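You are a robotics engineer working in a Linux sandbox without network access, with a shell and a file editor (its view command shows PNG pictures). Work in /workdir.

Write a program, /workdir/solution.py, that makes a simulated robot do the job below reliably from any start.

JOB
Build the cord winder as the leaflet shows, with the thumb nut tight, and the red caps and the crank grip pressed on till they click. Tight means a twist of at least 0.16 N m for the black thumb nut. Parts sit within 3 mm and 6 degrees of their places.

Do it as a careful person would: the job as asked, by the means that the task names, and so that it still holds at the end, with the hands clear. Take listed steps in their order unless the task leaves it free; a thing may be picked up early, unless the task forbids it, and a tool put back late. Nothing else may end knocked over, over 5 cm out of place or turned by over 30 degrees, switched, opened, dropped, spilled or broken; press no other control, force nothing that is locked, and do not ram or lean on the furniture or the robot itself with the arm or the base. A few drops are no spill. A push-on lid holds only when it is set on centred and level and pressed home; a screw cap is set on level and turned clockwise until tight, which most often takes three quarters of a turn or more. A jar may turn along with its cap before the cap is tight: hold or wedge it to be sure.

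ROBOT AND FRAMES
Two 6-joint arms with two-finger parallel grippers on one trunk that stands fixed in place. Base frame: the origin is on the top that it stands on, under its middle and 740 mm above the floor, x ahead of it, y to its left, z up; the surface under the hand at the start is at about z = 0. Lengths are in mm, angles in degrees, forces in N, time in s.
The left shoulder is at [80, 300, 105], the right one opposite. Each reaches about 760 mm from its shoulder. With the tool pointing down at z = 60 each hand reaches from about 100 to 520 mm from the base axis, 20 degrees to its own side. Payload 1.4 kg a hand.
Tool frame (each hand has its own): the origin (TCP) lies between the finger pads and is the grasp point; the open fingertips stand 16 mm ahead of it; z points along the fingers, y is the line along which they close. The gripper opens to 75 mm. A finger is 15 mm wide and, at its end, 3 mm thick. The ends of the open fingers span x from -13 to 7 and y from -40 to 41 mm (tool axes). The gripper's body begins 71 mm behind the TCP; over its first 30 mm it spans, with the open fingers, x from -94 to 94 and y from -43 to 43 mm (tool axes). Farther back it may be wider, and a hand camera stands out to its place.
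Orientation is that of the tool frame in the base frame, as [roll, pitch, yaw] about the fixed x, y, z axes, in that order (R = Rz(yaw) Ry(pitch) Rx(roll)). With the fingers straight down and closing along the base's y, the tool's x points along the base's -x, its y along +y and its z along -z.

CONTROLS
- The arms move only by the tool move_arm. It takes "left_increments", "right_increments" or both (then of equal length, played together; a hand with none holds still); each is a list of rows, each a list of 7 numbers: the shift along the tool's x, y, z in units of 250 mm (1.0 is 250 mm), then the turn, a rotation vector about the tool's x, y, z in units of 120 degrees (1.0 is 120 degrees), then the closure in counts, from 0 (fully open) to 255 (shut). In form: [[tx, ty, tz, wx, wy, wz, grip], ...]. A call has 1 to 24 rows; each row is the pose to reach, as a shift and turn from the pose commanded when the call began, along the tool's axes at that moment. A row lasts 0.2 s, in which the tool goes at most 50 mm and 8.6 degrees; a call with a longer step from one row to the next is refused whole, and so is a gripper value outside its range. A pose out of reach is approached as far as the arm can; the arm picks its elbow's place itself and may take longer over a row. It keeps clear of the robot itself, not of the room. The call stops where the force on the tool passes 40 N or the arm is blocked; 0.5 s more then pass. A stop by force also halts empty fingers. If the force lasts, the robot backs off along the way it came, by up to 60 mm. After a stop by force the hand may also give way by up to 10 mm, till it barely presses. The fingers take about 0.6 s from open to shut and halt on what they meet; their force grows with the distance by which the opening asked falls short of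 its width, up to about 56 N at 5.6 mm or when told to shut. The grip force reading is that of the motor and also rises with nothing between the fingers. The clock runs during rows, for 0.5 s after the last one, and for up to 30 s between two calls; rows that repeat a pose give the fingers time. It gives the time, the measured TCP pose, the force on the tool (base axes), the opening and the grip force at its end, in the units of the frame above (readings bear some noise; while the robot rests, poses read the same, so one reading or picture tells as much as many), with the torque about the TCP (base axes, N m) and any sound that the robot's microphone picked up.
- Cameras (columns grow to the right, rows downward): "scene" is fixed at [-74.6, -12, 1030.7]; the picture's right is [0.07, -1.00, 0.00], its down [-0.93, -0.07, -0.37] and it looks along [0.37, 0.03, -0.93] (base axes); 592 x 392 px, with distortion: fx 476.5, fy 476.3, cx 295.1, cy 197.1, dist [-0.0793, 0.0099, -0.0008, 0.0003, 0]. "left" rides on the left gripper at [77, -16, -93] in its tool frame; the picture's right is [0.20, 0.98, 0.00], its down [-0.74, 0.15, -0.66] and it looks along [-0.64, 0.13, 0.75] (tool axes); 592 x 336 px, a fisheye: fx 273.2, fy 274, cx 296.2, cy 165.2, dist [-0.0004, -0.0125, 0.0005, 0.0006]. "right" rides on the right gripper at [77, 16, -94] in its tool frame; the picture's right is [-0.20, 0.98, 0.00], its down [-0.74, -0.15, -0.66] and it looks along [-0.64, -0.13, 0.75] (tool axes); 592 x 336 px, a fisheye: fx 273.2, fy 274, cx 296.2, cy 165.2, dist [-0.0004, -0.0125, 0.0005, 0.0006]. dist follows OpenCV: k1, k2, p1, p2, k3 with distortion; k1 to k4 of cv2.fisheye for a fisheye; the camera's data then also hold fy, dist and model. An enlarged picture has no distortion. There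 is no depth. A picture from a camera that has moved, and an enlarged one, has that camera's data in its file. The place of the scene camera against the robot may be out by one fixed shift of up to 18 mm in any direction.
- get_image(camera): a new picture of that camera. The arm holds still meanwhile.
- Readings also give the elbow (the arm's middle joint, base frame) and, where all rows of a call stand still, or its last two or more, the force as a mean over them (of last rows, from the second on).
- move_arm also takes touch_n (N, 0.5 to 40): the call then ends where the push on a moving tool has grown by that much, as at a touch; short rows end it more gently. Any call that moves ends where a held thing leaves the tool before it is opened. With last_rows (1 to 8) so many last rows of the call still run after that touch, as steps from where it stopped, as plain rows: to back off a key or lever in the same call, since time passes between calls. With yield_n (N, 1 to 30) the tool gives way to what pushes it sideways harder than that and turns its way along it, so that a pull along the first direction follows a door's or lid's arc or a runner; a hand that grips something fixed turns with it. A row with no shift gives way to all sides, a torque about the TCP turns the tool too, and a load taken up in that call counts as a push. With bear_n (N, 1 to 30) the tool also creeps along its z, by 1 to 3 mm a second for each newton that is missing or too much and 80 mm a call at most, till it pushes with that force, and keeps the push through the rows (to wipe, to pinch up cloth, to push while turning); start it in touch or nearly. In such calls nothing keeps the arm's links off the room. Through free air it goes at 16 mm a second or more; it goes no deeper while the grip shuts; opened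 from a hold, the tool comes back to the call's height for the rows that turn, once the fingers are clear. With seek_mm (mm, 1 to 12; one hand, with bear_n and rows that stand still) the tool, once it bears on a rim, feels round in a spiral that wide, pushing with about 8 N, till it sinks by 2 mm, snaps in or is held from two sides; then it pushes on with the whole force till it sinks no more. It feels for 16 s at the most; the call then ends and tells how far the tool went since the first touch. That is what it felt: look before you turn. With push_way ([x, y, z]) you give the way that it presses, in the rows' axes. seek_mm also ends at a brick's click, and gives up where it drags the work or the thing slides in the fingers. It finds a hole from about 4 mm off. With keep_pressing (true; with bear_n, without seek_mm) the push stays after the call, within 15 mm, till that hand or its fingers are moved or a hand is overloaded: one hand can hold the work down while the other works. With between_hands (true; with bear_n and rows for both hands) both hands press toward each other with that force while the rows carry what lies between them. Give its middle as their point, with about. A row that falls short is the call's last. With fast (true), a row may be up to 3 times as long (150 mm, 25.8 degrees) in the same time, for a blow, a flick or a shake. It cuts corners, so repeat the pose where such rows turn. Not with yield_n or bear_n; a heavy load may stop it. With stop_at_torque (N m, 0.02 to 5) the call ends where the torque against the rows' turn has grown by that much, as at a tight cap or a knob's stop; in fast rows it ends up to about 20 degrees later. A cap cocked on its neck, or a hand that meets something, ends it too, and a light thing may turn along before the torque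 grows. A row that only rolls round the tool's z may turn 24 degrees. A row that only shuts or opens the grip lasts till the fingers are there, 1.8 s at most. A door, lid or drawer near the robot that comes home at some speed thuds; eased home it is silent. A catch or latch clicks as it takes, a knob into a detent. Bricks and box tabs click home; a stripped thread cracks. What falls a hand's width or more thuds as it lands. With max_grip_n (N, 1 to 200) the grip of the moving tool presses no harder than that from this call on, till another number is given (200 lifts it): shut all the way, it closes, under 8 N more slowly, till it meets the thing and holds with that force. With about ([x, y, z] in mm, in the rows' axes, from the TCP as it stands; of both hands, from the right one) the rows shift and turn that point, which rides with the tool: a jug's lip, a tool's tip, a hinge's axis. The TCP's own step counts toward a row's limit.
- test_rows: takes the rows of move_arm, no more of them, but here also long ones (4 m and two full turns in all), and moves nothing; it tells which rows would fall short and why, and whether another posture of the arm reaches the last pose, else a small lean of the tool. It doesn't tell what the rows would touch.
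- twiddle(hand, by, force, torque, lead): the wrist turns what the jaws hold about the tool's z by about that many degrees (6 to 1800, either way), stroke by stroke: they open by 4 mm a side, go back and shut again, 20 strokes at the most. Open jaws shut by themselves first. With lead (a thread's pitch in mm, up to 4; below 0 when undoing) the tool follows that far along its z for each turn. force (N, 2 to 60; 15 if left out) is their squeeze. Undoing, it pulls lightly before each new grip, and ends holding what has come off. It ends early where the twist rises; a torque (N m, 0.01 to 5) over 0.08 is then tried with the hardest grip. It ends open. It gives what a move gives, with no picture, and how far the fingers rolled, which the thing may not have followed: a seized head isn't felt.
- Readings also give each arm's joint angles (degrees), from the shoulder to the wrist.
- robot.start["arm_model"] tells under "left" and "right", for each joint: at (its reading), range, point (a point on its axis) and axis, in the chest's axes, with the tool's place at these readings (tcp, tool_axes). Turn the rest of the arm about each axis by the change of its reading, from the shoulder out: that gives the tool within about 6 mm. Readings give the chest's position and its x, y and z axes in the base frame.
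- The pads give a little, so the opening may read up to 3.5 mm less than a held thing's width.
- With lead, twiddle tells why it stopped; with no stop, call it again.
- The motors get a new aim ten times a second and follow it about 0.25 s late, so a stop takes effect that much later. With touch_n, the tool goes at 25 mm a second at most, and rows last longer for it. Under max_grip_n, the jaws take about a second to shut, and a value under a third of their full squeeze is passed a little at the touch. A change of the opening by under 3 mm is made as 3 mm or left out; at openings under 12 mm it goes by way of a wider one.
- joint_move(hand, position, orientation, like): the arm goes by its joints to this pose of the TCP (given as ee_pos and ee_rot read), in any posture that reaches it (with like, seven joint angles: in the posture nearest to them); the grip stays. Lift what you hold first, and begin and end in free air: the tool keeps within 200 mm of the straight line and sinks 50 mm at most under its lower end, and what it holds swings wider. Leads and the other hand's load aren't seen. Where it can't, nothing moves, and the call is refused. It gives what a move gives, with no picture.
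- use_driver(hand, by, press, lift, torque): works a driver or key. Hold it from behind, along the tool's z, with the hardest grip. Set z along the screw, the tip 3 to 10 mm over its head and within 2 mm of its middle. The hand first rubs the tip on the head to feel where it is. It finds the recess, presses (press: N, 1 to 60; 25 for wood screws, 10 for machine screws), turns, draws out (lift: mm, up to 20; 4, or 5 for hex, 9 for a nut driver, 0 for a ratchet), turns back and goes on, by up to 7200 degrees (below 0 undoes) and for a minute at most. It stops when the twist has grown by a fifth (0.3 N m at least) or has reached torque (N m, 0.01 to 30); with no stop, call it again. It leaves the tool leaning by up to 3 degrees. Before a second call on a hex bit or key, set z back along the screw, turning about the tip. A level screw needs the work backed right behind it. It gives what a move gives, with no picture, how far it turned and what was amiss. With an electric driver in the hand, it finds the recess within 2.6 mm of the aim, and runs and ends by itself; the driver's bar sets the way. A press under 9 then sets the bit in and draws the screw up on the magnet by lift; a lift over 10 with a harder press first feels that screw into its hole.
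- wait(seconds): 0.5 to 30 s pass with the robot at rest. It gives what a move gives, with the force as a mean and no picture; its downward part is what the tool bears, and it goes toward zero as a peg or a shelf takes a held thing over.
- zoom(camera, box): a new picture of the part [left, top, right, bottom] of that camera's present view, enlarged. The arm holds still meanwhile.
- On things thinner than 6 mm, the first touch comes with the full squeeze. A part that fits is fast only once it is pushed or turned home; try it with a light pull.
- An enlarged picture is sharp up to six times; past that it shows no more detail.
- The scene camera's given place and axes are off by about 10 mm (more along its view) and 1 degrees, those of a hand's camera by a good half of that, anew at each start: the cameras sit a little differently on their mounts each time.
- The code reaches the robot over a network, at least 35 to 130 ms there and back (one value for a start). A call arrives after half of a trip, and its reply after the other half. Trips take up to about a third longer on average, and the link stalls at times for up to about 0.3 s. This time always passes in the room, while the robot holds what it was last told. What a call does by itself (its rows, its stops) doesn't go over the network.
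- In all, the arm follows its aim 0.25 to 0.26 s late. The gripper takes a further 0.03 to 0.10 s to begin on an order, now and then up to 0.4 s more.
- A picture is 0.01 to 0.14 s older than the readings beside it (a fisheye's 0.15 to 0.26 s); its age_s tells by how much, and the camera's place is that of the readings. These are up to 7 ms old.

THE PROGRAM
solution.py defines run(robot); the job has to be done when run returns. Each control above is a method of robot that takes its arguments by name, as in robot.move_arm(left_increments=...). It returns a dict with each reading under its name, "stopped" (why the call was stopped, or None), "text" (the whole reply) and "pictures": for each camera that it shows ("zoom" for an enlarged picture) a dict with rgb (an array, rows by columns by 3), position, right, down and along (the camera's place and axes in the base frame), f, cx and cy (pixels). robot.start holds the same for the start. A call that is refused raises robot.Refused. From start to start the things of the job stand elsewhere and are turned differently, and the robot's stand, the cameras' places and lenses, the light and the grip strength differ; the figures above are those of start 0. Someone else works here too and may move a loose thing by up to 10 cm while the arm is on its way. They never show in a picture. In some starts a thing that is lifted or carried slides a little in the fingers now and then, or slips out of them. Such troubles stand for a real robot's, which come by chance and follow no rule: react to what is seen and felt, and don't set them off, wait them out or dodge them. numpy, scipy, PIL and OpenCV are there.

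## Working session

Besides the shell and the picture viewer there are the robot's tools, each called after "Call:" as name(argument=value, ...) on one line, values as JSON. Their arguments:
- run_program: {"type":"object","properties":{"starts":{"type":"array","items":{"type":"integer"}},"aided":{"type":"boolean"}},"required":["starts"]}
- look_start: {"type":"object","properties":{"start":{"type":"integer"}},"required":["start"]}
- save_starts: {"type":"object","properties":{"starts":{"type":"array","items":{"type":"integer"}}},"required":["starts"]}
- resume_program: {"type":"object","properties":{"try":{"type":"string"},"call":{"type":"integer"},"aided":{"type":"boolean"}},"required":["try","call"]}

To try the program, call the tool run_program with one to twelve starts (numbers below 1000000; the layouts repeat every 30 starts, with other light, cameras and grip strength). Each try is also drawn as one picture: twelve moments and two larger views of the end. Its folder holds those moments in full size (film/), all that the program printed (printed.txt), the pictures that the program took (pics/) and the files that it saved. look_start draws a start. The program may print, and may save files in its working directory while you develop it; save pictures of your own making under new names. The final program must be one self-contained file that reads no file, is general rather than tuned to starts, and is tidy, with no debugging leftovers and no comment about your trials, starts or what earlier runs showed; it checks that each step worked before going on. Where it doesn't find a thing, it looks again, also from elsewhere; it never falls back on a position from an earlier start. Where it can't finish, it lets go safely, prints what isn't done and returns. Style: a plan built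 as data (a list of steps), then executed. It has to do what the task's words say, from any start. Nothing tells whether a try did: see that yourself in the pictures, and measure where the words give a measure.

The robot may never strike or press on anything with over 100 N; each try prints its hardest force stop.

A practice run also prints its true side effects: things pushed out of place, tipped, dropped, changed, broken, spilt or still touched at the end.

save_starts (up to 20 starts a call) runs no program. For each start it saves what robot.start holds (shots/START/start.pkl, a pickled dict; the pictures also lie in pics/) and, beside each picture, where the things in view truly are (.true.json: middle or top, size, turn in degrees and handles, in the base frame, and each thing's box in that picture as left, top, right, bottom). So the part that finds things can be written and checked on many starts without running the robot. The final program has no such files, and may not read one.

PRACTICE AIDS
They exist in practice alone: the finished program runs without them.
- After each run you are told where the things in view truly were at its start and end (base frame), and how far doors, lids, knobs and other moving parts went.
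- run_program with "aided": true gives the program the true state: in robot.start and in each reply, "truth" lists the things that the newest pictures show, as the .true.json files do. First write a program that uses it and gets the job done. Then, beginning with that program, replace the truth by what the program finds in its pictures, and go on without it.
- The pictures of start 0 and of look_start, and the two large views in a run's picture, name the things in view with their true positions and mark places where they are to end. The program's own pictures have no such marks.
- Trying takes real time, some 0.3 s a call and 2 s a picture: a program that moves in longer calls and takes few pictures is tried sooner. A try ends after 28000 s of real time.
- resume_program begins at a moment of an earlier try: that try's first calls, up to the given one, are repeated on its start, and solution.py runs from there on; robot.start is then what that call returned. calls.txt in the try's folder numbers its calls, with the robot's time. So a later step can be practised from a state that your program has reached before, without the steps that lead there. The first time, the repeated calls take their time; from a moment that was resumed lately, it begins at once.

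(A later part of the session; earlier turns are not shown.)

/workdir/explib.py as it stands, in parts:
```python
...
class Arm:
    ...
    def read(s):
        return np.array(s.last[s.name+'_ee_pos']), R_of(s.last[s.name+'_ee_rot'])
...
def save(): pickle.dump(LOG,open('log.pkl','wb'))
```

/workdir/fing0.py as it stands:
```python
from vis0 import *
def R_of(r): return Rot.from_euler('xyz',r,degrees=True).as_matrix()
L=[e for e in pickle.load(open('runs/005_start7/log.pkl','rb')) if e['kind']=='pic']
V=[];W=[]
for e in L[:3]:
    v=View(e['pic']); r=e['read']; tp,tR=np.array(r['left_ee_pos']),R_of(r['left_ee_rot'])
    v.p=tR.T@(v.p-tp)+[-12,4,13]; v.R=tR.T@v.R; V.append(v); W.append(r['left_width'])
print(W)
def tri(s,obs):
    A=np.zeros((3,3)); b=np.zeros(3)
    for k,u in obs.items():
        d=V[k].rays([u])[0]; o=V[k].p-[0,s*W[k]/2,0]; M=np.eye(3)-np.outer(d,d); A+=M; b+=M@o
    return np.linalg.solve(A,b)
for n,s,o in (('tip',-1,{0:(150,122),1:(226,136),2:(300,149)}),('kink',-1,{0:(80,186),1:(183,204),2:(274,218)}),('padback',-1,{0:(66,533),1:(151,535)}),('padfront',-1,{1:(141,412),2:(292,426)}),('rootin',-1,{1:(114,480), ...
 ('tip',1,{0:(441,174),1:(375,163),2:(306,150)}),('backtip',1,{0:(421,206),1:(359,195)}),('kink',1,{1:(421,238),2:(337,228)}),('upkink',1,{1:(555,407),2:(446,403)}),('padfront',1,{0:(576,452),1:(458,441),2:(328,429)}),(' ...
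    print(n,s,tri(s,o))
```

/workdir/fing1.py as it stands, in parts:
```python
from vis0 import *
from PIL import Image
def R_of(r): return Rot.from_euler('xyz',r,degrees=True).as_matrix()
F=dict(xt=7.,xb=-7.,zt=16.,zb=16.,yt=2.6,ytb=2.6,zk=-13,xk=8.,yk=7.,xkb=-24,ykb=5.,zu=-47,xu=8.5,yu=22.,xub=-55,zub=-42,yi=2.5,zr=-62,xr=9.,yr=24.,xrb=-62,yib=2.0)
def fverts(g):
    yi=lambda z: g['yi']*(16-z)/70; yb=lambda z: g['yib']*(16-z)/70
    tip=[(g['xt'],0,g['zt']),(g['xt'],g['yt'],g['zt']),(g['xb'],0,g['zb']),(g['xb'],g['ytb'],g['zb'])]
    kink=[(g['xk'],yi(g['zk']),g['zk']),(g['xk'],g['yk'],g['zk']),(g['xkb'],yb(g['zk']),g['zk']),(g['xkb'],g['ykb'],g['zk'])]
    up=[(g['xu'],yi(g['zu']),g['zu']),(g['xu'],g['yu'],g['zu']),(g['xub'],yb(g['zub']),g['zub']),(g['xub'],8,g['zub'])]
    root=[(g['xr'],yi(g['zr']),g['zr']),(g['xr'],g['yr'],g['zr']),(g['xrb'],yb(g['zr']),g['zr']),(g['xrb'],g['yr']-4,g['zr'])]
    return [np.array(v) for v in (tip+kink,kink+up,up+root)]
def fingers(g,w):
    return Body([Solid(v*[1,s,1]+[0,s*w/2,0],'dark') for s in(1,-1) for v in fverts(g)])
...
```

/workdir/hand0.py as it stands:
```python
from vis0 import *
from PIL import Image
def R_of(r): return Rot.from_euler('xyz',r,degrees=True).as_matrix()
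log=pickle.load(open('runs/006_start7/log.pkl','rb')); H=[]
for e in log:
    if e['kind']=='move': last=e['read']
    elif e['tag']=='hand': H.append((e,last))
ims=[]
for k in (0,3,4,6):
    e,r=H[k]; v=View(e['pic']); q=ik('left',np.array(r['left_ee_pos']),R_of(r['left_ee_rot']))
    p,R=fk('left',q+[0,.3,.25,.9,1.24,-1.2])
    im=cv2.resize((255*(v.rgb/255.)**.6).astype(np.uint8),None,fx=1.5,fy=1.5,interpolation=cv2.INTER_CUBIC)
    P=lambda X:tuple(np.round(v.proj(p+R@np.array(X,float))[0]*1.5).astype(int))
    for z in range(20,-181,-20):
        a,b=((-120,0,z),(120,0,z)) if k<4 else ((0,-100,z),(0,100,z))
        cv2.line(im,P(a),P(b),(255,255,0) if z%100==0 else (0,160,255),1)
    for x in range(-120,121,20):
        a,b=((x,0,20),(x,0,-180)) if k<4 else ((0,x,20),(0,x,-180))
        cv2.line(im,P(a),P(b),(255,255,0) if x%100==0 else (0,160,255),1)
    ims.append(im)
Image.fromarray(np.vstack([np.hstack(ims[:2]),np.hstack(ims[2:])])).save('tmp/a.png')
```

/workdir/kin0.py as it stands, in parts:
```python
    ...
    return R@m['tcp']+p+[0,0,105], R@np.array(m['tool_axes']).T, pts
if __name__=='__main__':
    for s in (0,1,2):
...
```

View /workdir/tmp/a.png

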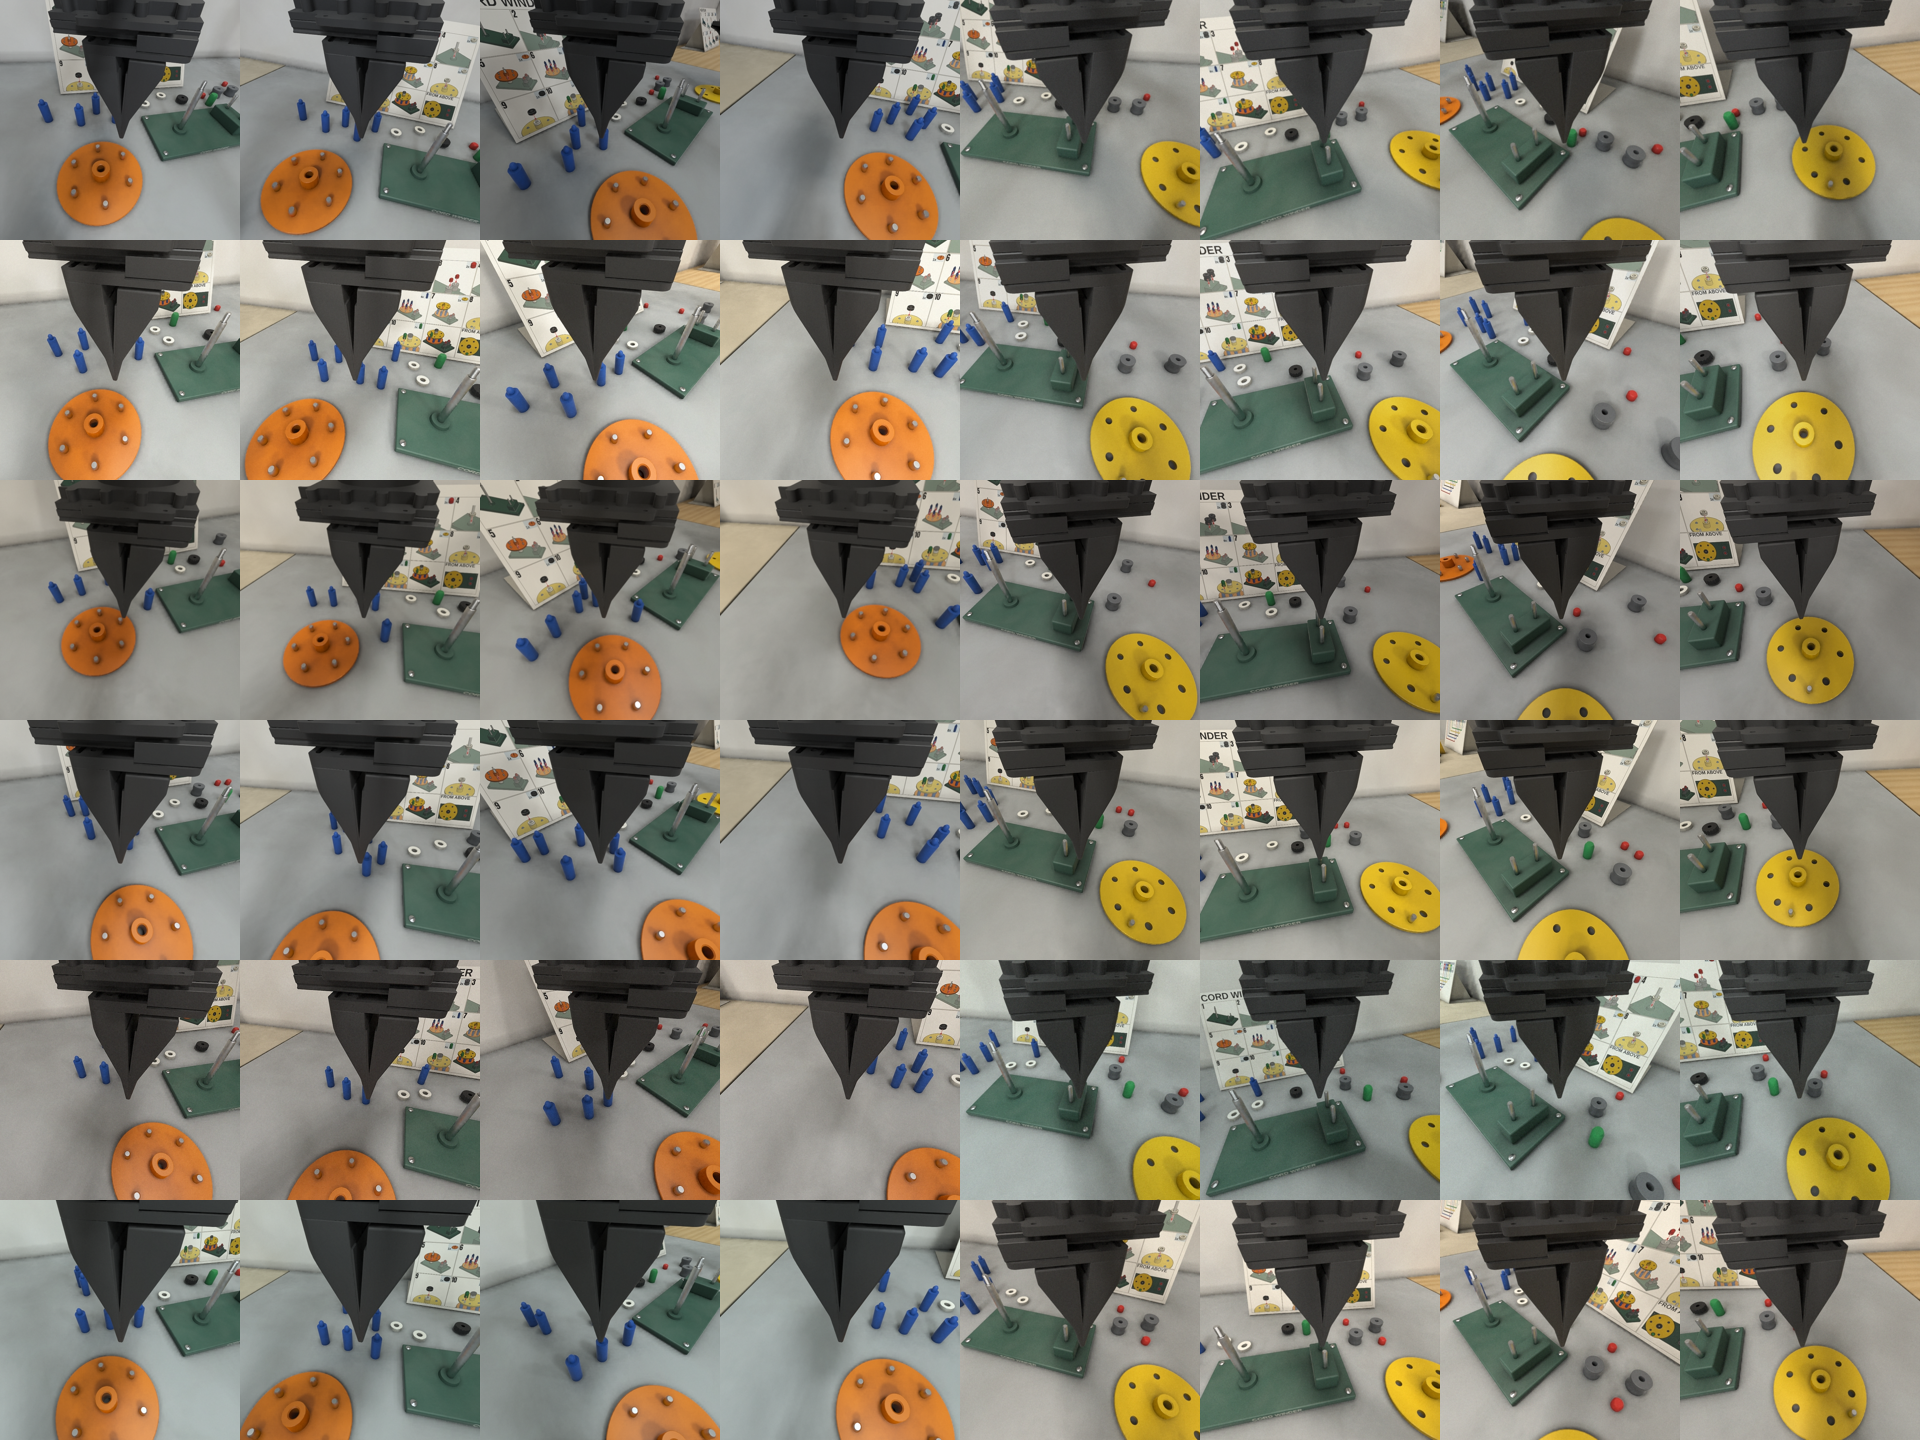

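```bash
mkdir -p /workdir/src /workdir/old && cd /workdir && mv cal?.py fing0.py hand0.py kin0.py old/ && cat > src/a_geom.py <<'E'
"""Builds the cord winder with both arms, guided by the hand cameras.

Each hand camera is first calibrated on its own fingers and each arm on the base plate, whose
middle is the origin of the working frame. Lengths are in mm; poses are 4 x 4 matrices.
"""
import math

import cv2
import numpy as np
from scipy.optimize import least_squares
from scipy.spatial import ConvexHull
from scipy.spatial.transform import Rotation

UP = np.array([0.0, 0.0, 1.0])


# ------------------------------------------------------------------ poses

def shift(x=0.0, y=0.0, z=0.0):
    pose = np.eye(4)
    pose[:3, 3] = x, y, z
    return pose


def spin(axis, degrees):
    """A turn about the x (0), y (1) or z (2) axis."""
    pose = np.eye(4)
    i, j = (axis + 1) % 3, (axis + 2) % 3
    pose[i, i] = pose[j, j] = math.cos(math.radians(degrees))
    pose[j, i] = math.sin(math.radians(degrees))
    pose[i, j] = -pose[j, i]
    return pose


def inverse(pose):
    result = np.eye(4)
    result[:3, :3] = pose[:3, :3].T
    result[:3, 3] = -pose[:3, 3] @ pose[:3, :3]
    return result


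def carry(pose, points):
    return np.asarray(points, float) @ pose[:3, :3].T + pose[:3, 3]


def motion(step, centre):
    """The move that turns by step[3:] (radians) about centre and shifts by step[:3]."""
    pose = np.eye(4)
    pose[:3, :3] = cv2.Rodrigues(np.array(step[3:], float))[0]
    pose[:3, 3] = centre + np.asarray(step[:3]) - pose[:3, :3] @ centre
    return pose


def step_of(pose, centre):
    """The inverse of motion()."""
    turn = Rotation.from_matrix(pose[:3, :3]).as_rotvec()
    return np.r_[carry(pose, centre) - centre, turn]


def unit(vectors):
    return vectors / (np.linalg.norm(vectors, axis=-1, keepdims=True) + 1e-12)


def heading(vector):
    return math.degrees(math.atan2(vector[1], vector[0]))


def wrap(degrees, period=360.0):
    return (degrees + period / 2) % period - period / 2


def lean(pose):
    """The angle between the pose's z axis and the vertical."""
    return math.degrees(math.acos(np.clip(pose[2, 2], -1, 1)))


def aligning(axis, target):
    """The shortest turn (a rotation vector) that takes one unit vector to another."""
    normal = np.cross(axis, target)
    return unit(normal) * math.atan2(np.linalg.norm(normal), axis @ target)


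# ------------------------------------------------------------------ arm kinematics

SIDES = {"left": 1, "right": -1}
FINGERS_DOWN = spin(1, 180)
WRIST_TO_TOOL = FINGERS_DOWN @ shift(44, 0, 166.25)
UPPER_ARM, FOREARM, FOREARM_RISE, WRIST_LINK = 264.0, 245.0, 60.0, 74.0
JOINT_LOW = np.array([-140, -80, 8, -85, 8, -113])
JOINT_HIGH = np.array([165, 110, 168, 85, 172, 113])


def links(side, q):
    """Poses of the shoulder, the elbow, the forearm's end, the wrist and the tool."""
    shoulder = shift(60, 300 * side, 105) @ spin(2, -side * q[0]) @ shift(20)
    elbow = shoulder @ spin(1, q[1]) @ shift(z=UPPER_ARM)
    forearm = elbow @ spin(1, q[2] - 90) @ shift(FOREARM, 0, FOREARM_RISE)
    wrist = forearm @ spin(1, q[3] - 90) @ shift(z=-WRIST_LINK)
    tool = wrist @ spin(0, side * (q[4] - 90)) @ spin(2, side * q[5]) @ WRIST_TO_TOOL
    return shoulder, elbow, forearm, wrist, tool


def solve_joints(side, tool):
    """Joint angles for a tool pose; not numbers where it is out of reach."""
    wrist = shift(-60, -300 * side, -105) @ tool @ inverse(WRIST_TO_TOOL)
    swing = heading(wrist[:2, 3])
    wrist = spin(2, -swing) @ wrist
    pitch = math.atan2(wrist[0, 2], wrist[2, 2])
    out = wrist[0, 3] + WRIST_LINK * math.sin(pitch) - 20
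    up = wrist[2, 3] + WRIST_LINK * math.cos(pitch)
    span = math.hypot(out, up)
    cosine = (UPPER_ARM ** 2 + span ** 2 - FOREARM ** 2 - FOREARM_RISE ** 2) / (2 * UPPER_ARM * span)
    if abs(cosine) > 1:
        return np.full(6, np.nan)
    upper = math.atan2(out, up) - math.acos(cosine)
    fore = math.atan2(out - UPPER_ARM * math.sin(upper), up - UPPER_ARM * math.cos(upper))
    fore += math.atan2(FOREARM_RISE, FOREARM)
    q = np.degrees([0, upper, fore - upper, pitch - fore, -side * math.asin(np.clip(wrist[1, 2], -1, 1)),
                    side * math.atan2(wrist[1, 0], wrist[1, 1])])
    return q + [-side * swing, 0, 0, 180, 90, 0]


def joint_room(q):
    """Degrees left to the nearest joint limit; negative where the pose is out of reach."""
    return -90.0 if np.isnan(q[0]) else float(np.minimum(q - JOINT_LOW, JOINT_HIGH - q).min())


def hand_pose(position, bearing, tilt):
    """The tool at position, its fingers leaning by tilt from straight down toward the bearing."""
    return shift(*position) @ spin(2, bearing) @ spin(1, -tilt) @ FINGERS_DOWN


# ------------------------------------------------------------------ solids

class Solid:
    """A convex piece of a thing. Its colour is None where it only hides what lies behind it."""

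    def __init__(self, points, colour=None, creases=False):
        self.points, self.colour = np.array(points, float), colour
        hull = ConvexHull(self.points)
        self.faces = hull.equations
        face = np.repeat(np.arange(len(self.faces)), 3)
        corner = np.tile([0, 1, 2], len(self.faces))
        other = hull.neighbors.ravel()
        flatness = np.sum(self.faces[face, :3] * self.faces[other, :3], axis=1)
        real = (face < other) & (flatness < 1 - 1e-9)
        ends = np.c_[hull.simplices[face, (corner + 1) % 3], hull.simplices[face, (corner + 2) % 3]]
        self.edges, self.edge_faces = ends[real], np.c_[face, other][real]
        self.creased = (flatness[real] < 0.5) & creases
        self.planes = self.faces[np.unique(self.faces.round(5), axis=0, return_index=True)[1]]
        self.centre = (self.points.min(0) + self.points.max(0)) / 2
        self.radius = np.linalg.norm(self.points - self.centre, axis=1).max()

    def entry(self, origin, rays):
        """How far each ray runs before it enters the solid."""
        result = np.full(len(rays), np.inf)
        offset = self.centre - origin
        near = np.flatnonzero(offset @ offset - (rays @ offset) ** 2 < self.radius ** 2)
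        if len(near):
            slope = rays[near] @ self.planes[:, :3].T + 1e-12
            run = -(self.planes[:, :3] @ origin + self.planes[:, 3]) / slope
            enter = np.where(slope < 0, run, -np.inf).max(1)
            leave = np.where(slope > 0, run, np.inf).min(1)
            result[near] = np.where((enter < leave) & (enter > 0), enter, np.inf)
        return result


def lathe(profile, at=(0.0, 0.0)):
    """Corners of a turned piece whose profile is a list of (radius, height)."""
    count = 16 + 4 * int(3 * math.sqrt(max(radius for radius, _ in profile)))
    angle = np.arange(count) * 2 * math.pi / count
    return np.vstack([np.c_[at[0] + radius * np.cos(angle), at[1] + radius * np.sin(angle),
                            np.full(count, height)] for radius, height in profile])


def block(low, high, rounding=0.0):
    """Corners of a box with rounded edges."""
    low, high = np.array(low, float), np.array(high, float)
    signs = np.array([(x, y, z) for x in (-1, 1) for y in (-1, 1) for z in (-1, 1)])
    fan = [np.roll(way, k) for way in ((1, 0, 0), (1, 1, 0), (1, 0.41, 0), (0.41, 1, 0), (1, 1, 1))
           for k in range(3)]
    corner = (high - low) / 2 - rounding + unit(np.array(fan)) * rounding
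    return np.unique(((low + high) / 2 + signs[:, None] * corner).reshape(-1, 3), axis=0)


def hole(radius, height, at=(0.0, 0.0)):
    """The mouth of a hole in a face that looks up."""
    return Solid(lathe([(radius - 0.5, height - 0.02), (radius, height + 0.02)], at), "hole")


def around(radius, first=0.0):
    """Six places evenly spread on a circle."""
    return [(radius * math.cos(angle), radius * math.sin(angle))
            for angle in np.radians(first + 60 * np.arange(6))]


class Body:
    def __init__(self, solids, pose):
        self.solids, self.pose = solids, pose

    def moved(self, move):
        return Body(self.solids, move @ self.pose)

    def corners(self):
        return carry(self.pose, np.vstack([solid.points for solid in self.solids]))
E
cat > src/c_vision.py <<'E'


# ------------------------------------------------------------------ pictures

def ramp(values, zero, one):
    return np.clip((values - zero) / (one - zero), 0, 1)


# How much a pixel looks like each colour, from the logarithms of its red and blue over its
# green and of its brightness, all against the grey of the table.
COLOURS = {
    "red": lambda r, b, v: ramp(r, 0.4, 0.9) * ramp(b, -0.6, -0.35),
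    "orange": lambda r, b, v: ramp(r, 0.25, 0.4) * ramp(b, -0.4, -0.75),
    "yellow": lambda r, b, v: ramp(r, 0.42, 0.3) * ramp(r, -0.25, -0.1) * ramp(b, -0.45, -0.9),
    "blue": lambda r, b, v: ramp(b, 0.2, 0.45) * ramp(r, -0.1, -0.3),
    "green": lambda r, b, v: ramp(r, -0.45, -0.7) * ramp(b, -0.33, -0.5),
    "plate": lambda r, b, v: ramp(r, -0.1, -0.24) * ramp(b, 0.1, 0.0) * ramp(b, -0.65, -0.45),
    "white": lambda r, b, v: ramp(v, 0.04, 0.16) * ramp(np.hypot(r, b), 0.3, 0.2),
    "grey": lambda r, b, v: ramp(v, -0.15, -0.35) * ramp(v, -1.7, -1.3) * ramp(np.hypot(r, b), 0.3, 0.18),
    "black": lambda r, b, v: ramp(v, -0.6, -1.0) * ramp(np.hypot(r, b), 0.4, 0.25),
}


def table_grey(rgb):
    """The logarithm of the table's colour in a picture that shows much of it."""
    logs = np.log(rgb[::4, ::4].reshape(-1, 3) + 4.0)
    plain = logs[(np.ptp(logs, axis=1) < 0.3) & (logs[:, 1] > math.log(70))]
    return np.median(plain, axis=0)


def sample(image, pixels):
    """The image at an array of (column, row) places."""
    flat = np.nan_to_num(pixels.reshape(-1, 2)).astype(np.float32)
    padded = np.resize(flat, (len(flat) // 512 + 1, 512, 2))
    values = cv2.remap(image, padded, None, cv2.INTER_LINEAR, borderMode=cv2.BORDER_REPLICATE)
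    return values.reshape(-1, *image.shape[2:])[:len(flat)].reshape(pixels.shape[:-1] + image.shape[2:])


class View:
    """An enlarged picture, the pose of its camera and the bodies of the hand that carries it."""

    def __init__(self, picture, camera, hand, grey):
        self.image = cv2.GaussianBlur(picture["rgb"].astype(np.float32), (0, 0), 0.8)
        self.focal, self.middle = picture["f"], np.array([picture["cx"], picture["cy"]])
        self.size = np.array(self.image.shape[1::-1])
        self.camera, self.hand, self.grey, self.maps = camera, hand, grey, {}

    def local(self, points):
        return (points - self.camera[:3, 3]) @ self.camera[:3, :3]

    def project(self, points):
        local = self.local(points)
        return self.focal * local[..., :2] / np.maximum(local[..., 2:], 1e-3) + self.middle

    def rays(self, pixels):
        flat = (np.atleast_2d(pixels) - self.middle) / self.focal
        return unit(np.c_[flat, np.ones(len(flat))] @ self.camera[:3, :3].T)

    def shows(self, pixels, border=0):
        return np.all((pixels > border) & (pixels < self.size - 1 - border), axis=-1)

    def colour(self, name):
        """For each pixel, how much it looks like the named colour (0 to 1)."""
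        if name not in self.maps:
            logs = np.log(self.image + 4) - self.grey
            red, blue, value = logs[..., 0] - logs[..., 1], logs[..., 2] - logs[..., 1], logs[..., 1]
            if name in ("white", "grey"):
                value = value - self.shade(value, np.hypot(red, blue))
            self.maps[name] = COLOURS[name](red, blue, value).astype(np.float32)
        return self.maps[name]

    def shade(self, value, tint):
        """The slowly changing brightness of the bare table."""
        bare = ((tint < 0.1) & (value > -0.45) & (value < 0.2))[::8, ::8].astype(np.float32)
        width = max(6.0, self.focal / 80)
        total = cv2.GaussianBlur(bare * value[::8, ::8].astype(np.float32), (0, 0), width)
        return cv2.resize(total / (cv2.GaussianBlur(bare, (0, 0), width) + 0.02), tuple(self.size))

    def cover(self, bodies, grow=0):
        """A mask of the pixels that the bodies take up."""
        mask = np.zeros(self.image.shape[:2], np.uint8)
        for body in bodies:
            for solid in body.solids:
                points = carry(body.pose, solid.points)
                points = points[self.local(points)[:, 2] > 5]
                if len(points) > 2:
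                    corners = np.clip(self.project(points), -20000, 20000).round().astype(np.int32)
                    cv2.fillConvexPoly(mask, cv2.convexHull(corners), 1)
        return cv2.dilate(mask, np.ones((2 * grow + 1, 2 * grow + 1), np.uint8))

    def cast(self, bodies, pixels):
        """For each pixel, the distance to the first solid behind it and that solid's number."""
        rays = self.rays(pixels)
        reach, owner, number = np.full(len(rays), np.inf), np.full(len(rays), -1), 0
        for body in bodies:
            origin, turned = carry(inverse(body.pose), self.camera[:3, 3]), rays @ body.pose[:3, :3]
            for solid in body.solids:
                run = solid.entry(origin, turned)
                owner[run < reach] = number
                reach = np.minimum(reach, run)
                number += 1
        return reach, owner


class Outline:
    """Places on the edges of the targets that a view should show, with their outward normals."""

    def __init__(self, view, targets, others, gap=4.0):
        solids = [(body, solid) for body in targets + others for solid in body.solids]
        own = sum(len(body.solids) for body in targets)
        rows = np.vstack([np.empty((0, 8))] + [self.trace(view, body, solid, number, gap)
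                                               for number, (body, solid) in enumerate(solids[:own])
                                               if solid.colour])
        rows = rows[view.shows(view.project(rows[:, :3]), 4) & (view.local(rows[:, :3])[:, 2] > 10)]
        pixels, normals = view.project(rows[:, :3]), rows[:, 3:5]
        reach, owner = view.cast(targets + others, np.vstack([pixels - normals, pixels + 2 * normals]))
        colours = np.array([solid.colour or "" for _, solid in solids] + ["none"])
        inner, outer = colours[owner].reshape(2, -1)
        behind = reach[len(rows):] - np.linalg.norm(rows[:, :3] - view.camera[:3, 3], axis=1)
        crease = (rows[:, 6] > 0) & (owner[len(rows):] == rows[:, 5])
        border = (behind > 2) | ((inner != outer) & (behind > -3) & (owner[len(rows):] < own))
        keep = (owner[:len(rows)] == rows[:, 5]) & (crease | ((rows[:, 6] == 0) & border))
        self.points, self.normals, self.pixels = rows[keep, :3], normals[keep], pixels[keep]
        self.solid, self.edge = rows[keep, 5].astype(int), rows[keep, 7]
        self.inner, self.outer = inner[keep], outer[keep]

    @staticmethod
    def trace(view, body, solid, number, gap):
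        eye = carry(inverse(body.pose), view.camera[:3, 3])
        facing = (solid.faces[:, :3] @ eye + solid.faces[:, 3] > 0)[solid.edge_faces]
        crease = facing.all(1)
        chosen = np.flatnonzero((facing[:, 0] != facing[:, 1]) | (crease & solid.creased))
        first, second = solid.points[solid.edges[chosen].T]
        across = np.cross(unit(first - eye), unit(second - eye))
        lengths = view.focal * np.linalg.norm(across, axis=1)
        starts = np.r_[0, np.cumsum(lengths)]
        marks = np.arange(gap / 2, starts[-1], gap)
        edge = np.searchsorted(starts, marks) - 1
        along = (marks - starts[edge]) / lengths[edge]
        points = first[edge] + (second - first)[edge] * along[:, None]
        outward = across[edge] * np.sign(np.sum(across[edge] * (points - solid.centre), axis=1))[:, None]
        normals = unit((outward @ body.pose[:3, :3].T @ view.camera[:3, :3])[:, :2])
        return np.c_[carry(body.pose, points), normals, np.full(len(marks), number),
                     crease[chosen][edge], chosen[edge] + along]

    def profiles(self, image, steps):
        """The image along each normal, averaged a little along the edge."""
        lines = self.pixels[:, None] + self.normals[:, None] * steps[:, None]
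        tangents = (self.normals[:, ::-1] * [-1, 1])[:, None]
        return sum(sample(image, lines + tangents * side) for side in (-1.5, 0, 1.5)) / 3

    def offsets(self, view, window, by_colour):
        """How far out the picture's edge lies at each place, and whether one was found there."""
        pitch = max(0.5, window / 12)
        steps = np.arange(-round(window / pitch) - 2, round(window / pitch) + 3) * pitch
        if by_colour:
            strength = np.zeros((len(self.pixels), len(steps) - 4))
            for name in set(self.inner) & set(COLOURS):
                chosen = (self.inner == name) & (self.outer != name)
                level = self.profiles(view.colour(name), steps)[chosen]
                strength[chosen] = level[:, :-4] - level[:, 4:]
            least = 0.2
        else:
            level = self.profiles(view.image, steps)
            strength = np.linalg.norm(level[:, 4:] - level[:, :-4], axis=2)
            least = 3.0 + 0.02 * level.mean(axis=(1, 2))
        steps = steps[2:-2]
        before, at, after = strength[:, :-2], strength[:, 1:-1], strength[:, 2:]
        merit = np.where((at >= before) & (at > after), at * np.exp(-(steps[1:-1] / window) ** 2), 0)
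        best = np.arange(len(merit)), merit.argmax(1)
        bend = np.minimum(before[best] - 2 * at[best] + after[best], -1e-6)
        fine = np.clip(0.5 * (before[best] - after[best]) / bend, -0.5, 0.5)
        return steps[1:-1][best[1]] + fine * pitch, (merit[best] > 0) & (at[best] > least)

    def gradients(self, view):
        """Pixels along each normal for a millimetre's shift of its place."""
        local = view.local(self.points)
        away = -np.sum(self.normals * local[:, :2], axis=1) / local[:, 2]
        return (view.focal / local[:, 2:] * np.c_[self.normals, away]) @ view.camera[:3, :3].T


class Fit:
    """The rigid move that brings targets onto their edges in one or more views.

    shots: (view, targets, others) each; spread: how far the move about centre may go (mm for
    the shift, degrees for the turn); windows: pixels searched in each round, first by colour
    and then by contrast; start: the move to begin from.
    """

    def __init__(self, shots, centre, spread, colour_windows=(), windows=(5, 4, 3, 2.5, 2, 2), start=None):
        self.centre, self.move = centre, np.eye(4) if start is None else start
        prior = np.diag(1 / np.r_[spread[:3], np.radians(spread[3:])] ** 2)
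        rounds = [(window, True) for window in colour_windows] + [(window, False) for window in windows]
        for window, by_colour in rounds:
            slopes, offsets, found, noise = self.measure(shots, window, by_colour)
            step, pull = np.zeros(6), prior @ step_of(self.move, centre)
            for limit in window * np.array([1.2, 0.9, 0.7]):
                misfit = offsets - slopes @ step
                weights = found * np.clip(1 - (misfit / limit) ** 2, 0, 1) ** 2 / noise ** 2
                self.information = slopes.T @ (slopes * weights[:, None])
                step = np.linalg.solve(self.information + prior, slopes.T @ (weights * offsets) - pull)
            self.move = motion(step, carry(self.move, centre)) @ self.move
        self.matched = found & (np.abs(offsets - slopes @ step) < 1.2 * noise)
        self.count = len(found)
        self.quality = self.matched.sum() / (self.count + 5.0)

    def measure(self, shots, window, by_colour):
        columns, self.outlines = [], []
        for view, targets, others in shots:
            outline = Outline(view, [body.moved(self.move) for body in targets], others)
            gradients = outline.gradients(view)
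            slopes = np.c_[gradients, np.cross(outline.points - carry(self.move, self.centre), gradients)]
            noise = np.hypot(0.3 * window, 0.06 * np.linalg.norm(gradients, axis=1))
            columns.append((slopes, *outline.offsets(view, window, by_colour), noise))
            self.outlines.append(outline)
        return [np.concatenate(column) for column in zip(*columns)]


def search(view, targets, others, centre, reach, level):
    """The shift, within reach, at which the targets best match the view in edges and colour.

    With level the shift is horizontal, else square to the line of sight.
    """
    outline = Outline(view, targets, others)
    if len(outline.pixels) < 12:
        return np.eye(4)
    scale = view.focal / view.local(centre)[2]
    coarse = max(1, round(np.ptp(outline.pixels, axis=0).max() / 60))
    half = int(reach * scale / coarse) + 1

    def shrunk(image):
        image = image[:view.size[1] // coarse * coarse, :view.size[0] // coarse * coarse]
        return cv2.resize(image, None, fx=1 / coarse, fy=1 / coarse, interpolation=cv2.INTER_AREA)

    hidden = shrunk(view.cover(view.hand, coarse).astype(np.float32)) > 0

    def total(image, pixels):
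        image = cv2.copyMakeBorder(np.where(hidden, 0.3, image), *[half + 4] * 4, cv2.BORDER_CONSTANT, value=0.3)
        cells = np.round((pixels + 0.5) / coarse - 0.5).astype(int) + 4
        return sum(image[y:y + 2 * half + 1, x:x + 2 * half + 1] for x, y in cells)

    logs = shrunk(np.log(view.image + 12))
    across, down = cv2.Sobel(logs, -1, 1, 0) / 8, cv2.Sobel(logs, -1, 0, 1) / 8
    slopes = [np.linalg.norm(math.cos(angle) * across + math.sin(angle) * down, axis=2)
              for angle in np.arange(6) * math.pi / 6]
    facing = np.round(np.arctan2(outline.normals[:, 1], outline.normals[:, 0]) * 6 / math.pi).astype(int) % 6
    score = np.zeros((2 * half + 1, 2 * half + 1))
    for k in range(6):
        edges = np.tanh(np.maximum(slopes[k] - 0.7 * slopes[k - 3], 0) / 0.06)
        score += total(edges + cv2.dilate(edges, np.ones((3, 3))), outline.pixels[facing == k])
    for name in set(outline.inner) & set(COLOURS):
        chosen = (outline.inner == name) & (outline.outer != name)
        colour, inward = shrunk(view.colour(name)), 2.5 * coarse * outline.normals[chosen]
        score += 1.5 * total(colour, outline.pixels[chosen] - inward)
        score += total(1 - colour, outline.pixels[chosen] + inward)
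    row, column = np.unravel_index(score.argmax(), score.shape)
    ray = view.rays(view.project(centre) + coarse * np.array([column - half, row - half]))[0]
    offset = centre - view.camera[:3, 3]
    run = offset[2] / min(ray[2], -0.05) if level else np.linalg.norm(offset)
    return shift(*(run * ray - offset))
E
cat > dims.py <<'E'
import sys,pickle
exec(open('src/a_geom.py').read()); exec(open('src/c_vision.py').read())
from PIL import Image
np.set_printoptions(precision=2,suppress=True,linewidth=200)
def campose(p):
    T=shift(*p['position']); T[:3,:3]=Rotation.from_matrix(np.array([p['right'],p['down'],p['along']]).T).as_matrix(); return T
def toolpose(r,h):
    T=shift(*r[h+'_ee_pos']); T[:3,:3]=Rotation.from_euler('xyz',r[h+'_ee_rot'],degrees=True).as_matrix(); return T
import fingdef
def H(r,z,at=(0,0)): return (lathe([(r-.5,z-.02),(r,z+.02)],at),'hole',False)
def lathe(profile,at=(0.,0.)):
    n=64 if max(r for r,_ in profile)<40 else 120; a=np.arange(n)*2*np.pi/n
    return np.vstack([np.c_[at[0]+r*np.cos(a),at[1]+r*np.sin(a),np.full(n,z)] for r,z in profile])
SH={
'blue peg':(dict(h=52,tr=5,tz=58,tt=3),lambda g:[(lathe([(10,0),(10,g['h'])]),'blue',False),(lathe([(g['tr'],45),(g['tr'],g['tz']),(g['tt'],62)]),'blue',False)]),
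'white ring':(dict(hr=6.6,h=10),lambda g:[(lathe([(15,0),(15,g['h'])]),'white',True),H(g['hr'],g['h'])]),
'grey roller':(dict(hr=4.6,w=14.5,z=8,h=30),lambda g:[(lathe([(17,0),(17,g['z']),(g['w'],15.01)]),'grey',False),(lathe([(g['w'],14.99),(17,g['h']-g['z']),(17,g['h'])]),'grey',True),H(g['hr'],g['h'])]),
'red cap':(dict(z=13,r=6,h=16),lambda g:[(lathe([(9,0),(9,g['z']),(g['r'],g['h'])]),'red',False)]),
'green crank grip':(dict(z=35,r=8,h=40),lambda g:[(lathe([(11,0),(11,g['z']),(g['r'],g['h'])]),'green',False)]),
'black thumb nut':(dict(z=6,r=17,hr=4.2),lambda g:[(lathe([(g['r'],g['z']),(g['r'],18)]),'black',True),H(g['hr'],18)]),
'orange disc':(dict(t=6,hub=15,hr=6.6,R=52,sr=4,sz=20,h=32),lambda g:[(lathe([(75,0),(75,g['t'])]),'orange',True),(lathe([(g['hub'],2),(g['hub'],g['h'])]),'orange',True),H(g['hr'],g['h'])]+[(lathe([(g['sr'],2),(g['sr'],g['sz']-1),(g['sr']-.8,g['sz'])],a),'steel',False) for a in around(g['R'],30)]),
'yellow disc':(dict(t=6,hub=15,hr=6.6,R=52,pr=5.6,cr=4,cz=24,C=62,h=28),lambda g:[(lathe([(75,0),(75,g['t'])]),'yellow',True),(lathe([(g['hub'],2),(g['hub'],g['h'])]),'yellow',True),H(g['hr'],g['h'])]+[H(g['pr'],g['t'],a) for a in around(g['R'],30)]+[(lathe([(g['cr'],2),(g['cr'],g['cz']-1),(g['cr']-.8,g['cz'])],(-g['C'],0)),'steel',False)]),
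}
def draw(v,o,m):
    im=v.image.astype(np.uint8).copy()
    for u,k in zip(o.pixels,m): cv2.circle(im,tuple(np.round(u*16).astype(int)),14,(255,0,255) if k else (0,255,255),-1,cv2.LINE_AA,4)
    return im
def load(name):
    out=[]
    for s in (0,7):
        L=pickle.load(open(f'runs/005_start{s}/log.pkl','rb')); import json
        th=[t for t in json.load(open(f'shots/{s}/pics/000_scene.true.json'))['things'] if t['name']==name]
        grey={h:table_grey([e for e in L if e['kind']=='pic' and e['hand']==h][0]['pic']['rgb']) for h in SIDES}
        for e in L:
            if e['kind']=='pic' and e['tag']==name:
                h=e['hand']; T=toolpose(e['read'],h); cam=campose(e['pic'])
                v=View(e['pic'],cam,fingdef.hand(T,e['read'][h+'_width'],Solid,Body,shift,block),grey[h])
                t=min(th,key=lambda t:np.linalg.norm(v.project(np.array(t['centre']))-296))
                out.append((v,shift(*t['centre'][:2])@spin(2,t['yaw']+90),np.array(t['centre'])))
    return out
def body(spec,T): return Body([Solid(*s) for s in spec],T)
ims=[]
for name in (sys.argv[1:] or SH):
    g,f=SH[name]; g=dict(g); D=[]
    for v,T,c in load(name):
        b=body(f(g),T); M=search(v,[b],v.hand,c,45,True); b=b.moved(M); c=carry(M,c)
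        M=search(v,[b],v.hand,c,6,True); b=b.moved(M); c=carry(M,c)
        col=b.solids[0].colour not in('white','grey','black')
        fits=[Fit([(v,[b.moved(motion([0,0,0,0,0,np.radians(a)],c))],v.hand)],c,[15,15,15,4,4,5],(24,16,10,6) if col else (),(5,4,3,2.5,2,2) if col else (14,10,8,6,5,4,3,2.5,2,2)) for a in ((-6,0,6) if 'disc' in name else (0,))]
        k=np.argmax([x.quality for x in fits]); F=fits[k]; b=b.moved(motion([0,0,0,0,0,np.radians((-6,0,6)[k] if 'disc' in name else 0)],c)).moved(F.move); D.append([v,b.pose,F])
    keys=list(g)
    for it,w in enumerate([12,10,8,6,6,5,4,4,3,3,2.5,2,2,2,2]):
        spec=f(g); dV=[[(a[0]-b[0])/.01 for a,b in zip(f({**g,k:g[k]+.01}),spec)] for k in keys]; B=body(spec,np.eye(4))
        Hh=np.eye(len(keys))*3.; bb=np.zeros(len(keys)); keep=[]
        for d in D:
            v,T,_=d; o=Outline(v,[B.moved(T)],v.hand,3); off,ok=o.offsets(v,w,False); gr=o.gradients(v); Jc=np.c_[gr,np.cross(o.points-T[:3,3],gr)]; Jg=np.zeros((len(off),len(keys)))
            for si in np.unique(o.solid):
                m=o.solid==si; e=B.solids[si].edges[o.edge[m].astype(int)]; t=(o.edge[m]%1)[:,None]
                for k in range(len(keys)): Jg[m,k]=np.sum((gr[m]@T[:3,:3])*(dV[k][si][e[:,0]]*(1-t)+dV[k][si][e[:,1]]*t),1)
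            wt=ok*np.clip(1-(off/w)**2,0,1)**2; d[2]=(o,wt,off); wt=wt/(w*w/4)
            A=np.linalg.inv(Jc.T@(Jc*wt[:,None])+np.diag([1/5**2]*3+[1/.03**2]*3)); C=Jc.T@(Jg*wt[:,None]); bc=Jc.T@(wt*off)
            keep.append((A,C,bc)); Hh+=Jg.T@(Jg*wt[:,None])-C.T@A@C; bb+=Jg.T@(wt*off)-C.T@A@bc
        x=np.linalg.solve(Hh,bb)
        for k,dx in zip(keys,x): g[k]+=dx
        for d,(A,C,bc) in zip(D,keep): d[1]=motion(A@(bc-C@x),d[1][:3,3])@d[1]
    print(name,{k:round(float(x),2) for k,x in g.items()},'sd',np.sqrt(np.diag(np.linalg.inv(Hh))),'q',np.array([d[2][1].mean() for d in D]),'lean',np.array([lean(d[1]) for d in D]),'med',np.median(np.abs(np.concatenate([d[2][2][d[2][1]>0] for d in D]))).round(2))
    for d in (D[0],D[-2]):
        u=d[2][0].pixels; c=(u.min(0)+u.max(0))/2; s=np.ptp(u,axis=0).max()*.58
        im=draw(d[0],d[2][0],d[2][1]>.3); ims.append(cv2.resize(cv2.getRectSubPix(im,(int(2*s),int(2*s)),tuple(c)),(400,400)))
while len(ims)%4: ims.append(ims[0]*0)
Image.fromarray(np.vstack([np.hstack(ims[k:k+4]) for k in range(0,len(ims),4)])).save('tmp/a.png')
E
cat > fingdef.py <<'E'
import numpy as np
exec(open('fing1.py').read().split('def fingers')[0].split('F=dict')[0].split('def R_of')[0].replace('from vis0 import *',''))
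g=dict(xt=7.77,xb=-4.85,zt=16,zb=15.23,yt=3.01,ytb=2.6,zk=-10.65,xk=8.25,yk=7.39,xkb=-28.26,ykb=5.0,zu=-47.81,xu=8.93,yu=22.47,xub=-53.98,zub=-42.85,yi=1.58,zr=-61.94,xr=8.38,yr=24.4,xrb=-61.97,yib=2.95)
exec('def fverts'+open('fing1.py').read().split('def fverts')[1].split('def fingers')[0])
def hand(T,w,Solid,Body,shift,block):
    return [Body([Solid(v*[1,s,1],'black') for v in fverts(g)],T@shift(0,s*w/2)) for s in (1,-1)]
if __name__=='__main__':
    for v in fverts(g): print(np.round(v,2).tolist())
E
python3 fingdef.py; time python3 dims.py
```

```text
[[7.77, 0.0, 16.0], [7.77, 3.01, 16.0], [-4.85, 0.0, 15.23], [-4.85, 2.6, 15.23], [8.25, 0.6, -10.65], [8.25, 7.39, -10.65], [-28.26, 1.12, -10.65], [-28.26, 5.0, -10.65]]
[[8.25, 0.6, -10.65], [8.25, 7.39, -10.65], [-28.26, 1.12, -10.65], [-28.26, 5.0, -10.65], [8.93, 1.44, -47.81], [8.93, 22.47, -47.81], [-53.98, 2.48, -42.85], [-53.98, 8.0, -42.85]]
[[8.93, 1.44, -47.81], [8.93, 22.47, -47.81], [-53.98, 2.48, -42.85], [-53.98, 8.0, -42.85], [8.38, 1.76, -61.94], [8.38, 24.4, -61.94], [-61.97, 3.28, -61.94], [-61.97, 20.4, -61.94]]
blue peg {'h': 50.11, 'tr': 5.12, 'tz': 58.53, 'tt': 3.08} sd [0.07 0.01 0.09 0.07] q [0.95 0.93 0.91 0.95 0.92 0.92 0.92 0.92] lean [3.2  2.89 3.4  3.39 1.34 1.6  1.04 0.63] med 0.2
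white ring {'hr': 6.13, 'h': 8.91} sd [0.03 0.04] q [0.85 0.8  0.86 0.74 0.72] lean [4.49 4.39 1.71 1.71 2.38] med 0.13
grey roller {'hr': 4.63, 'w': 15.0, 'z': 5.93, 'h': 29.74} sd [0.02 0.04 0.13 0.05] q [0.81 0.79 0.75 0.89 0.83 0.82 0.82] lean [2.52 2.85 2.19 2.59 2.58 2.77 2.41] med 0.23
red cap {'z': 13.13, 'r': 6.0, 'h': 16.0} sd [0.09 0.58 0.58] q [0.86 0.82 0.83 0.86 0.84 0.85 0.86] lean [6.68 8.3  2.88 2.65 6.96 3.88 2.75] med 0.3
green crank grip {'z': 33.51, 'r': 8.1, 'h': 40.77} sd [0.15 0.06 0.13] q [0.9  0.93 0.93 0.92 0.86 0.93] lean [3.04 3.65 3.18 2.35 2.92 2.35] med 0.23
black thumb nut {'z': 6.02, 'r': 17.26, 'hr': 4.44} sd [0.11 0.14 0.04] q [0.58 0.61 0.47 0.68 0.61 0.71] lean [4.65 2.52 5.09 3.77 2.82 3.73] med 0.45
orange disc {'t': 1.01, 'hub': 14.94, 'hr': 6.35, 'R': 52.09, 'sr': 5.03, 'sz': 16.47, 'h': 25.09} sd [0.14 0.03 0.07 0.04 0.03 0.14 0.11] q [0.87 0.91 0.86 0.22] lean [ 3.16  3.95  1.8  17.67] med 0.21
yellow disc {'t': 2.06, 'hub': 15.08, 'hr': 6.35, 'R': 52.23, 'pr': 5.69, 'cr': 3.43, 'cz': 20.52, 'C': 60.74, 'h': 21.36} sd [0.11 0.03 0.05 0.03 0.02 0.05 0.2  0.06 0.1 ] q [0.81 0.81 0.94 0.84 0.84 0.93] lean [2.31 2.83 2.57 2.43 3.26 3.09] med 0.24
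real	0m6.881s
user	0m6.797s
sys	0m0.212s
```

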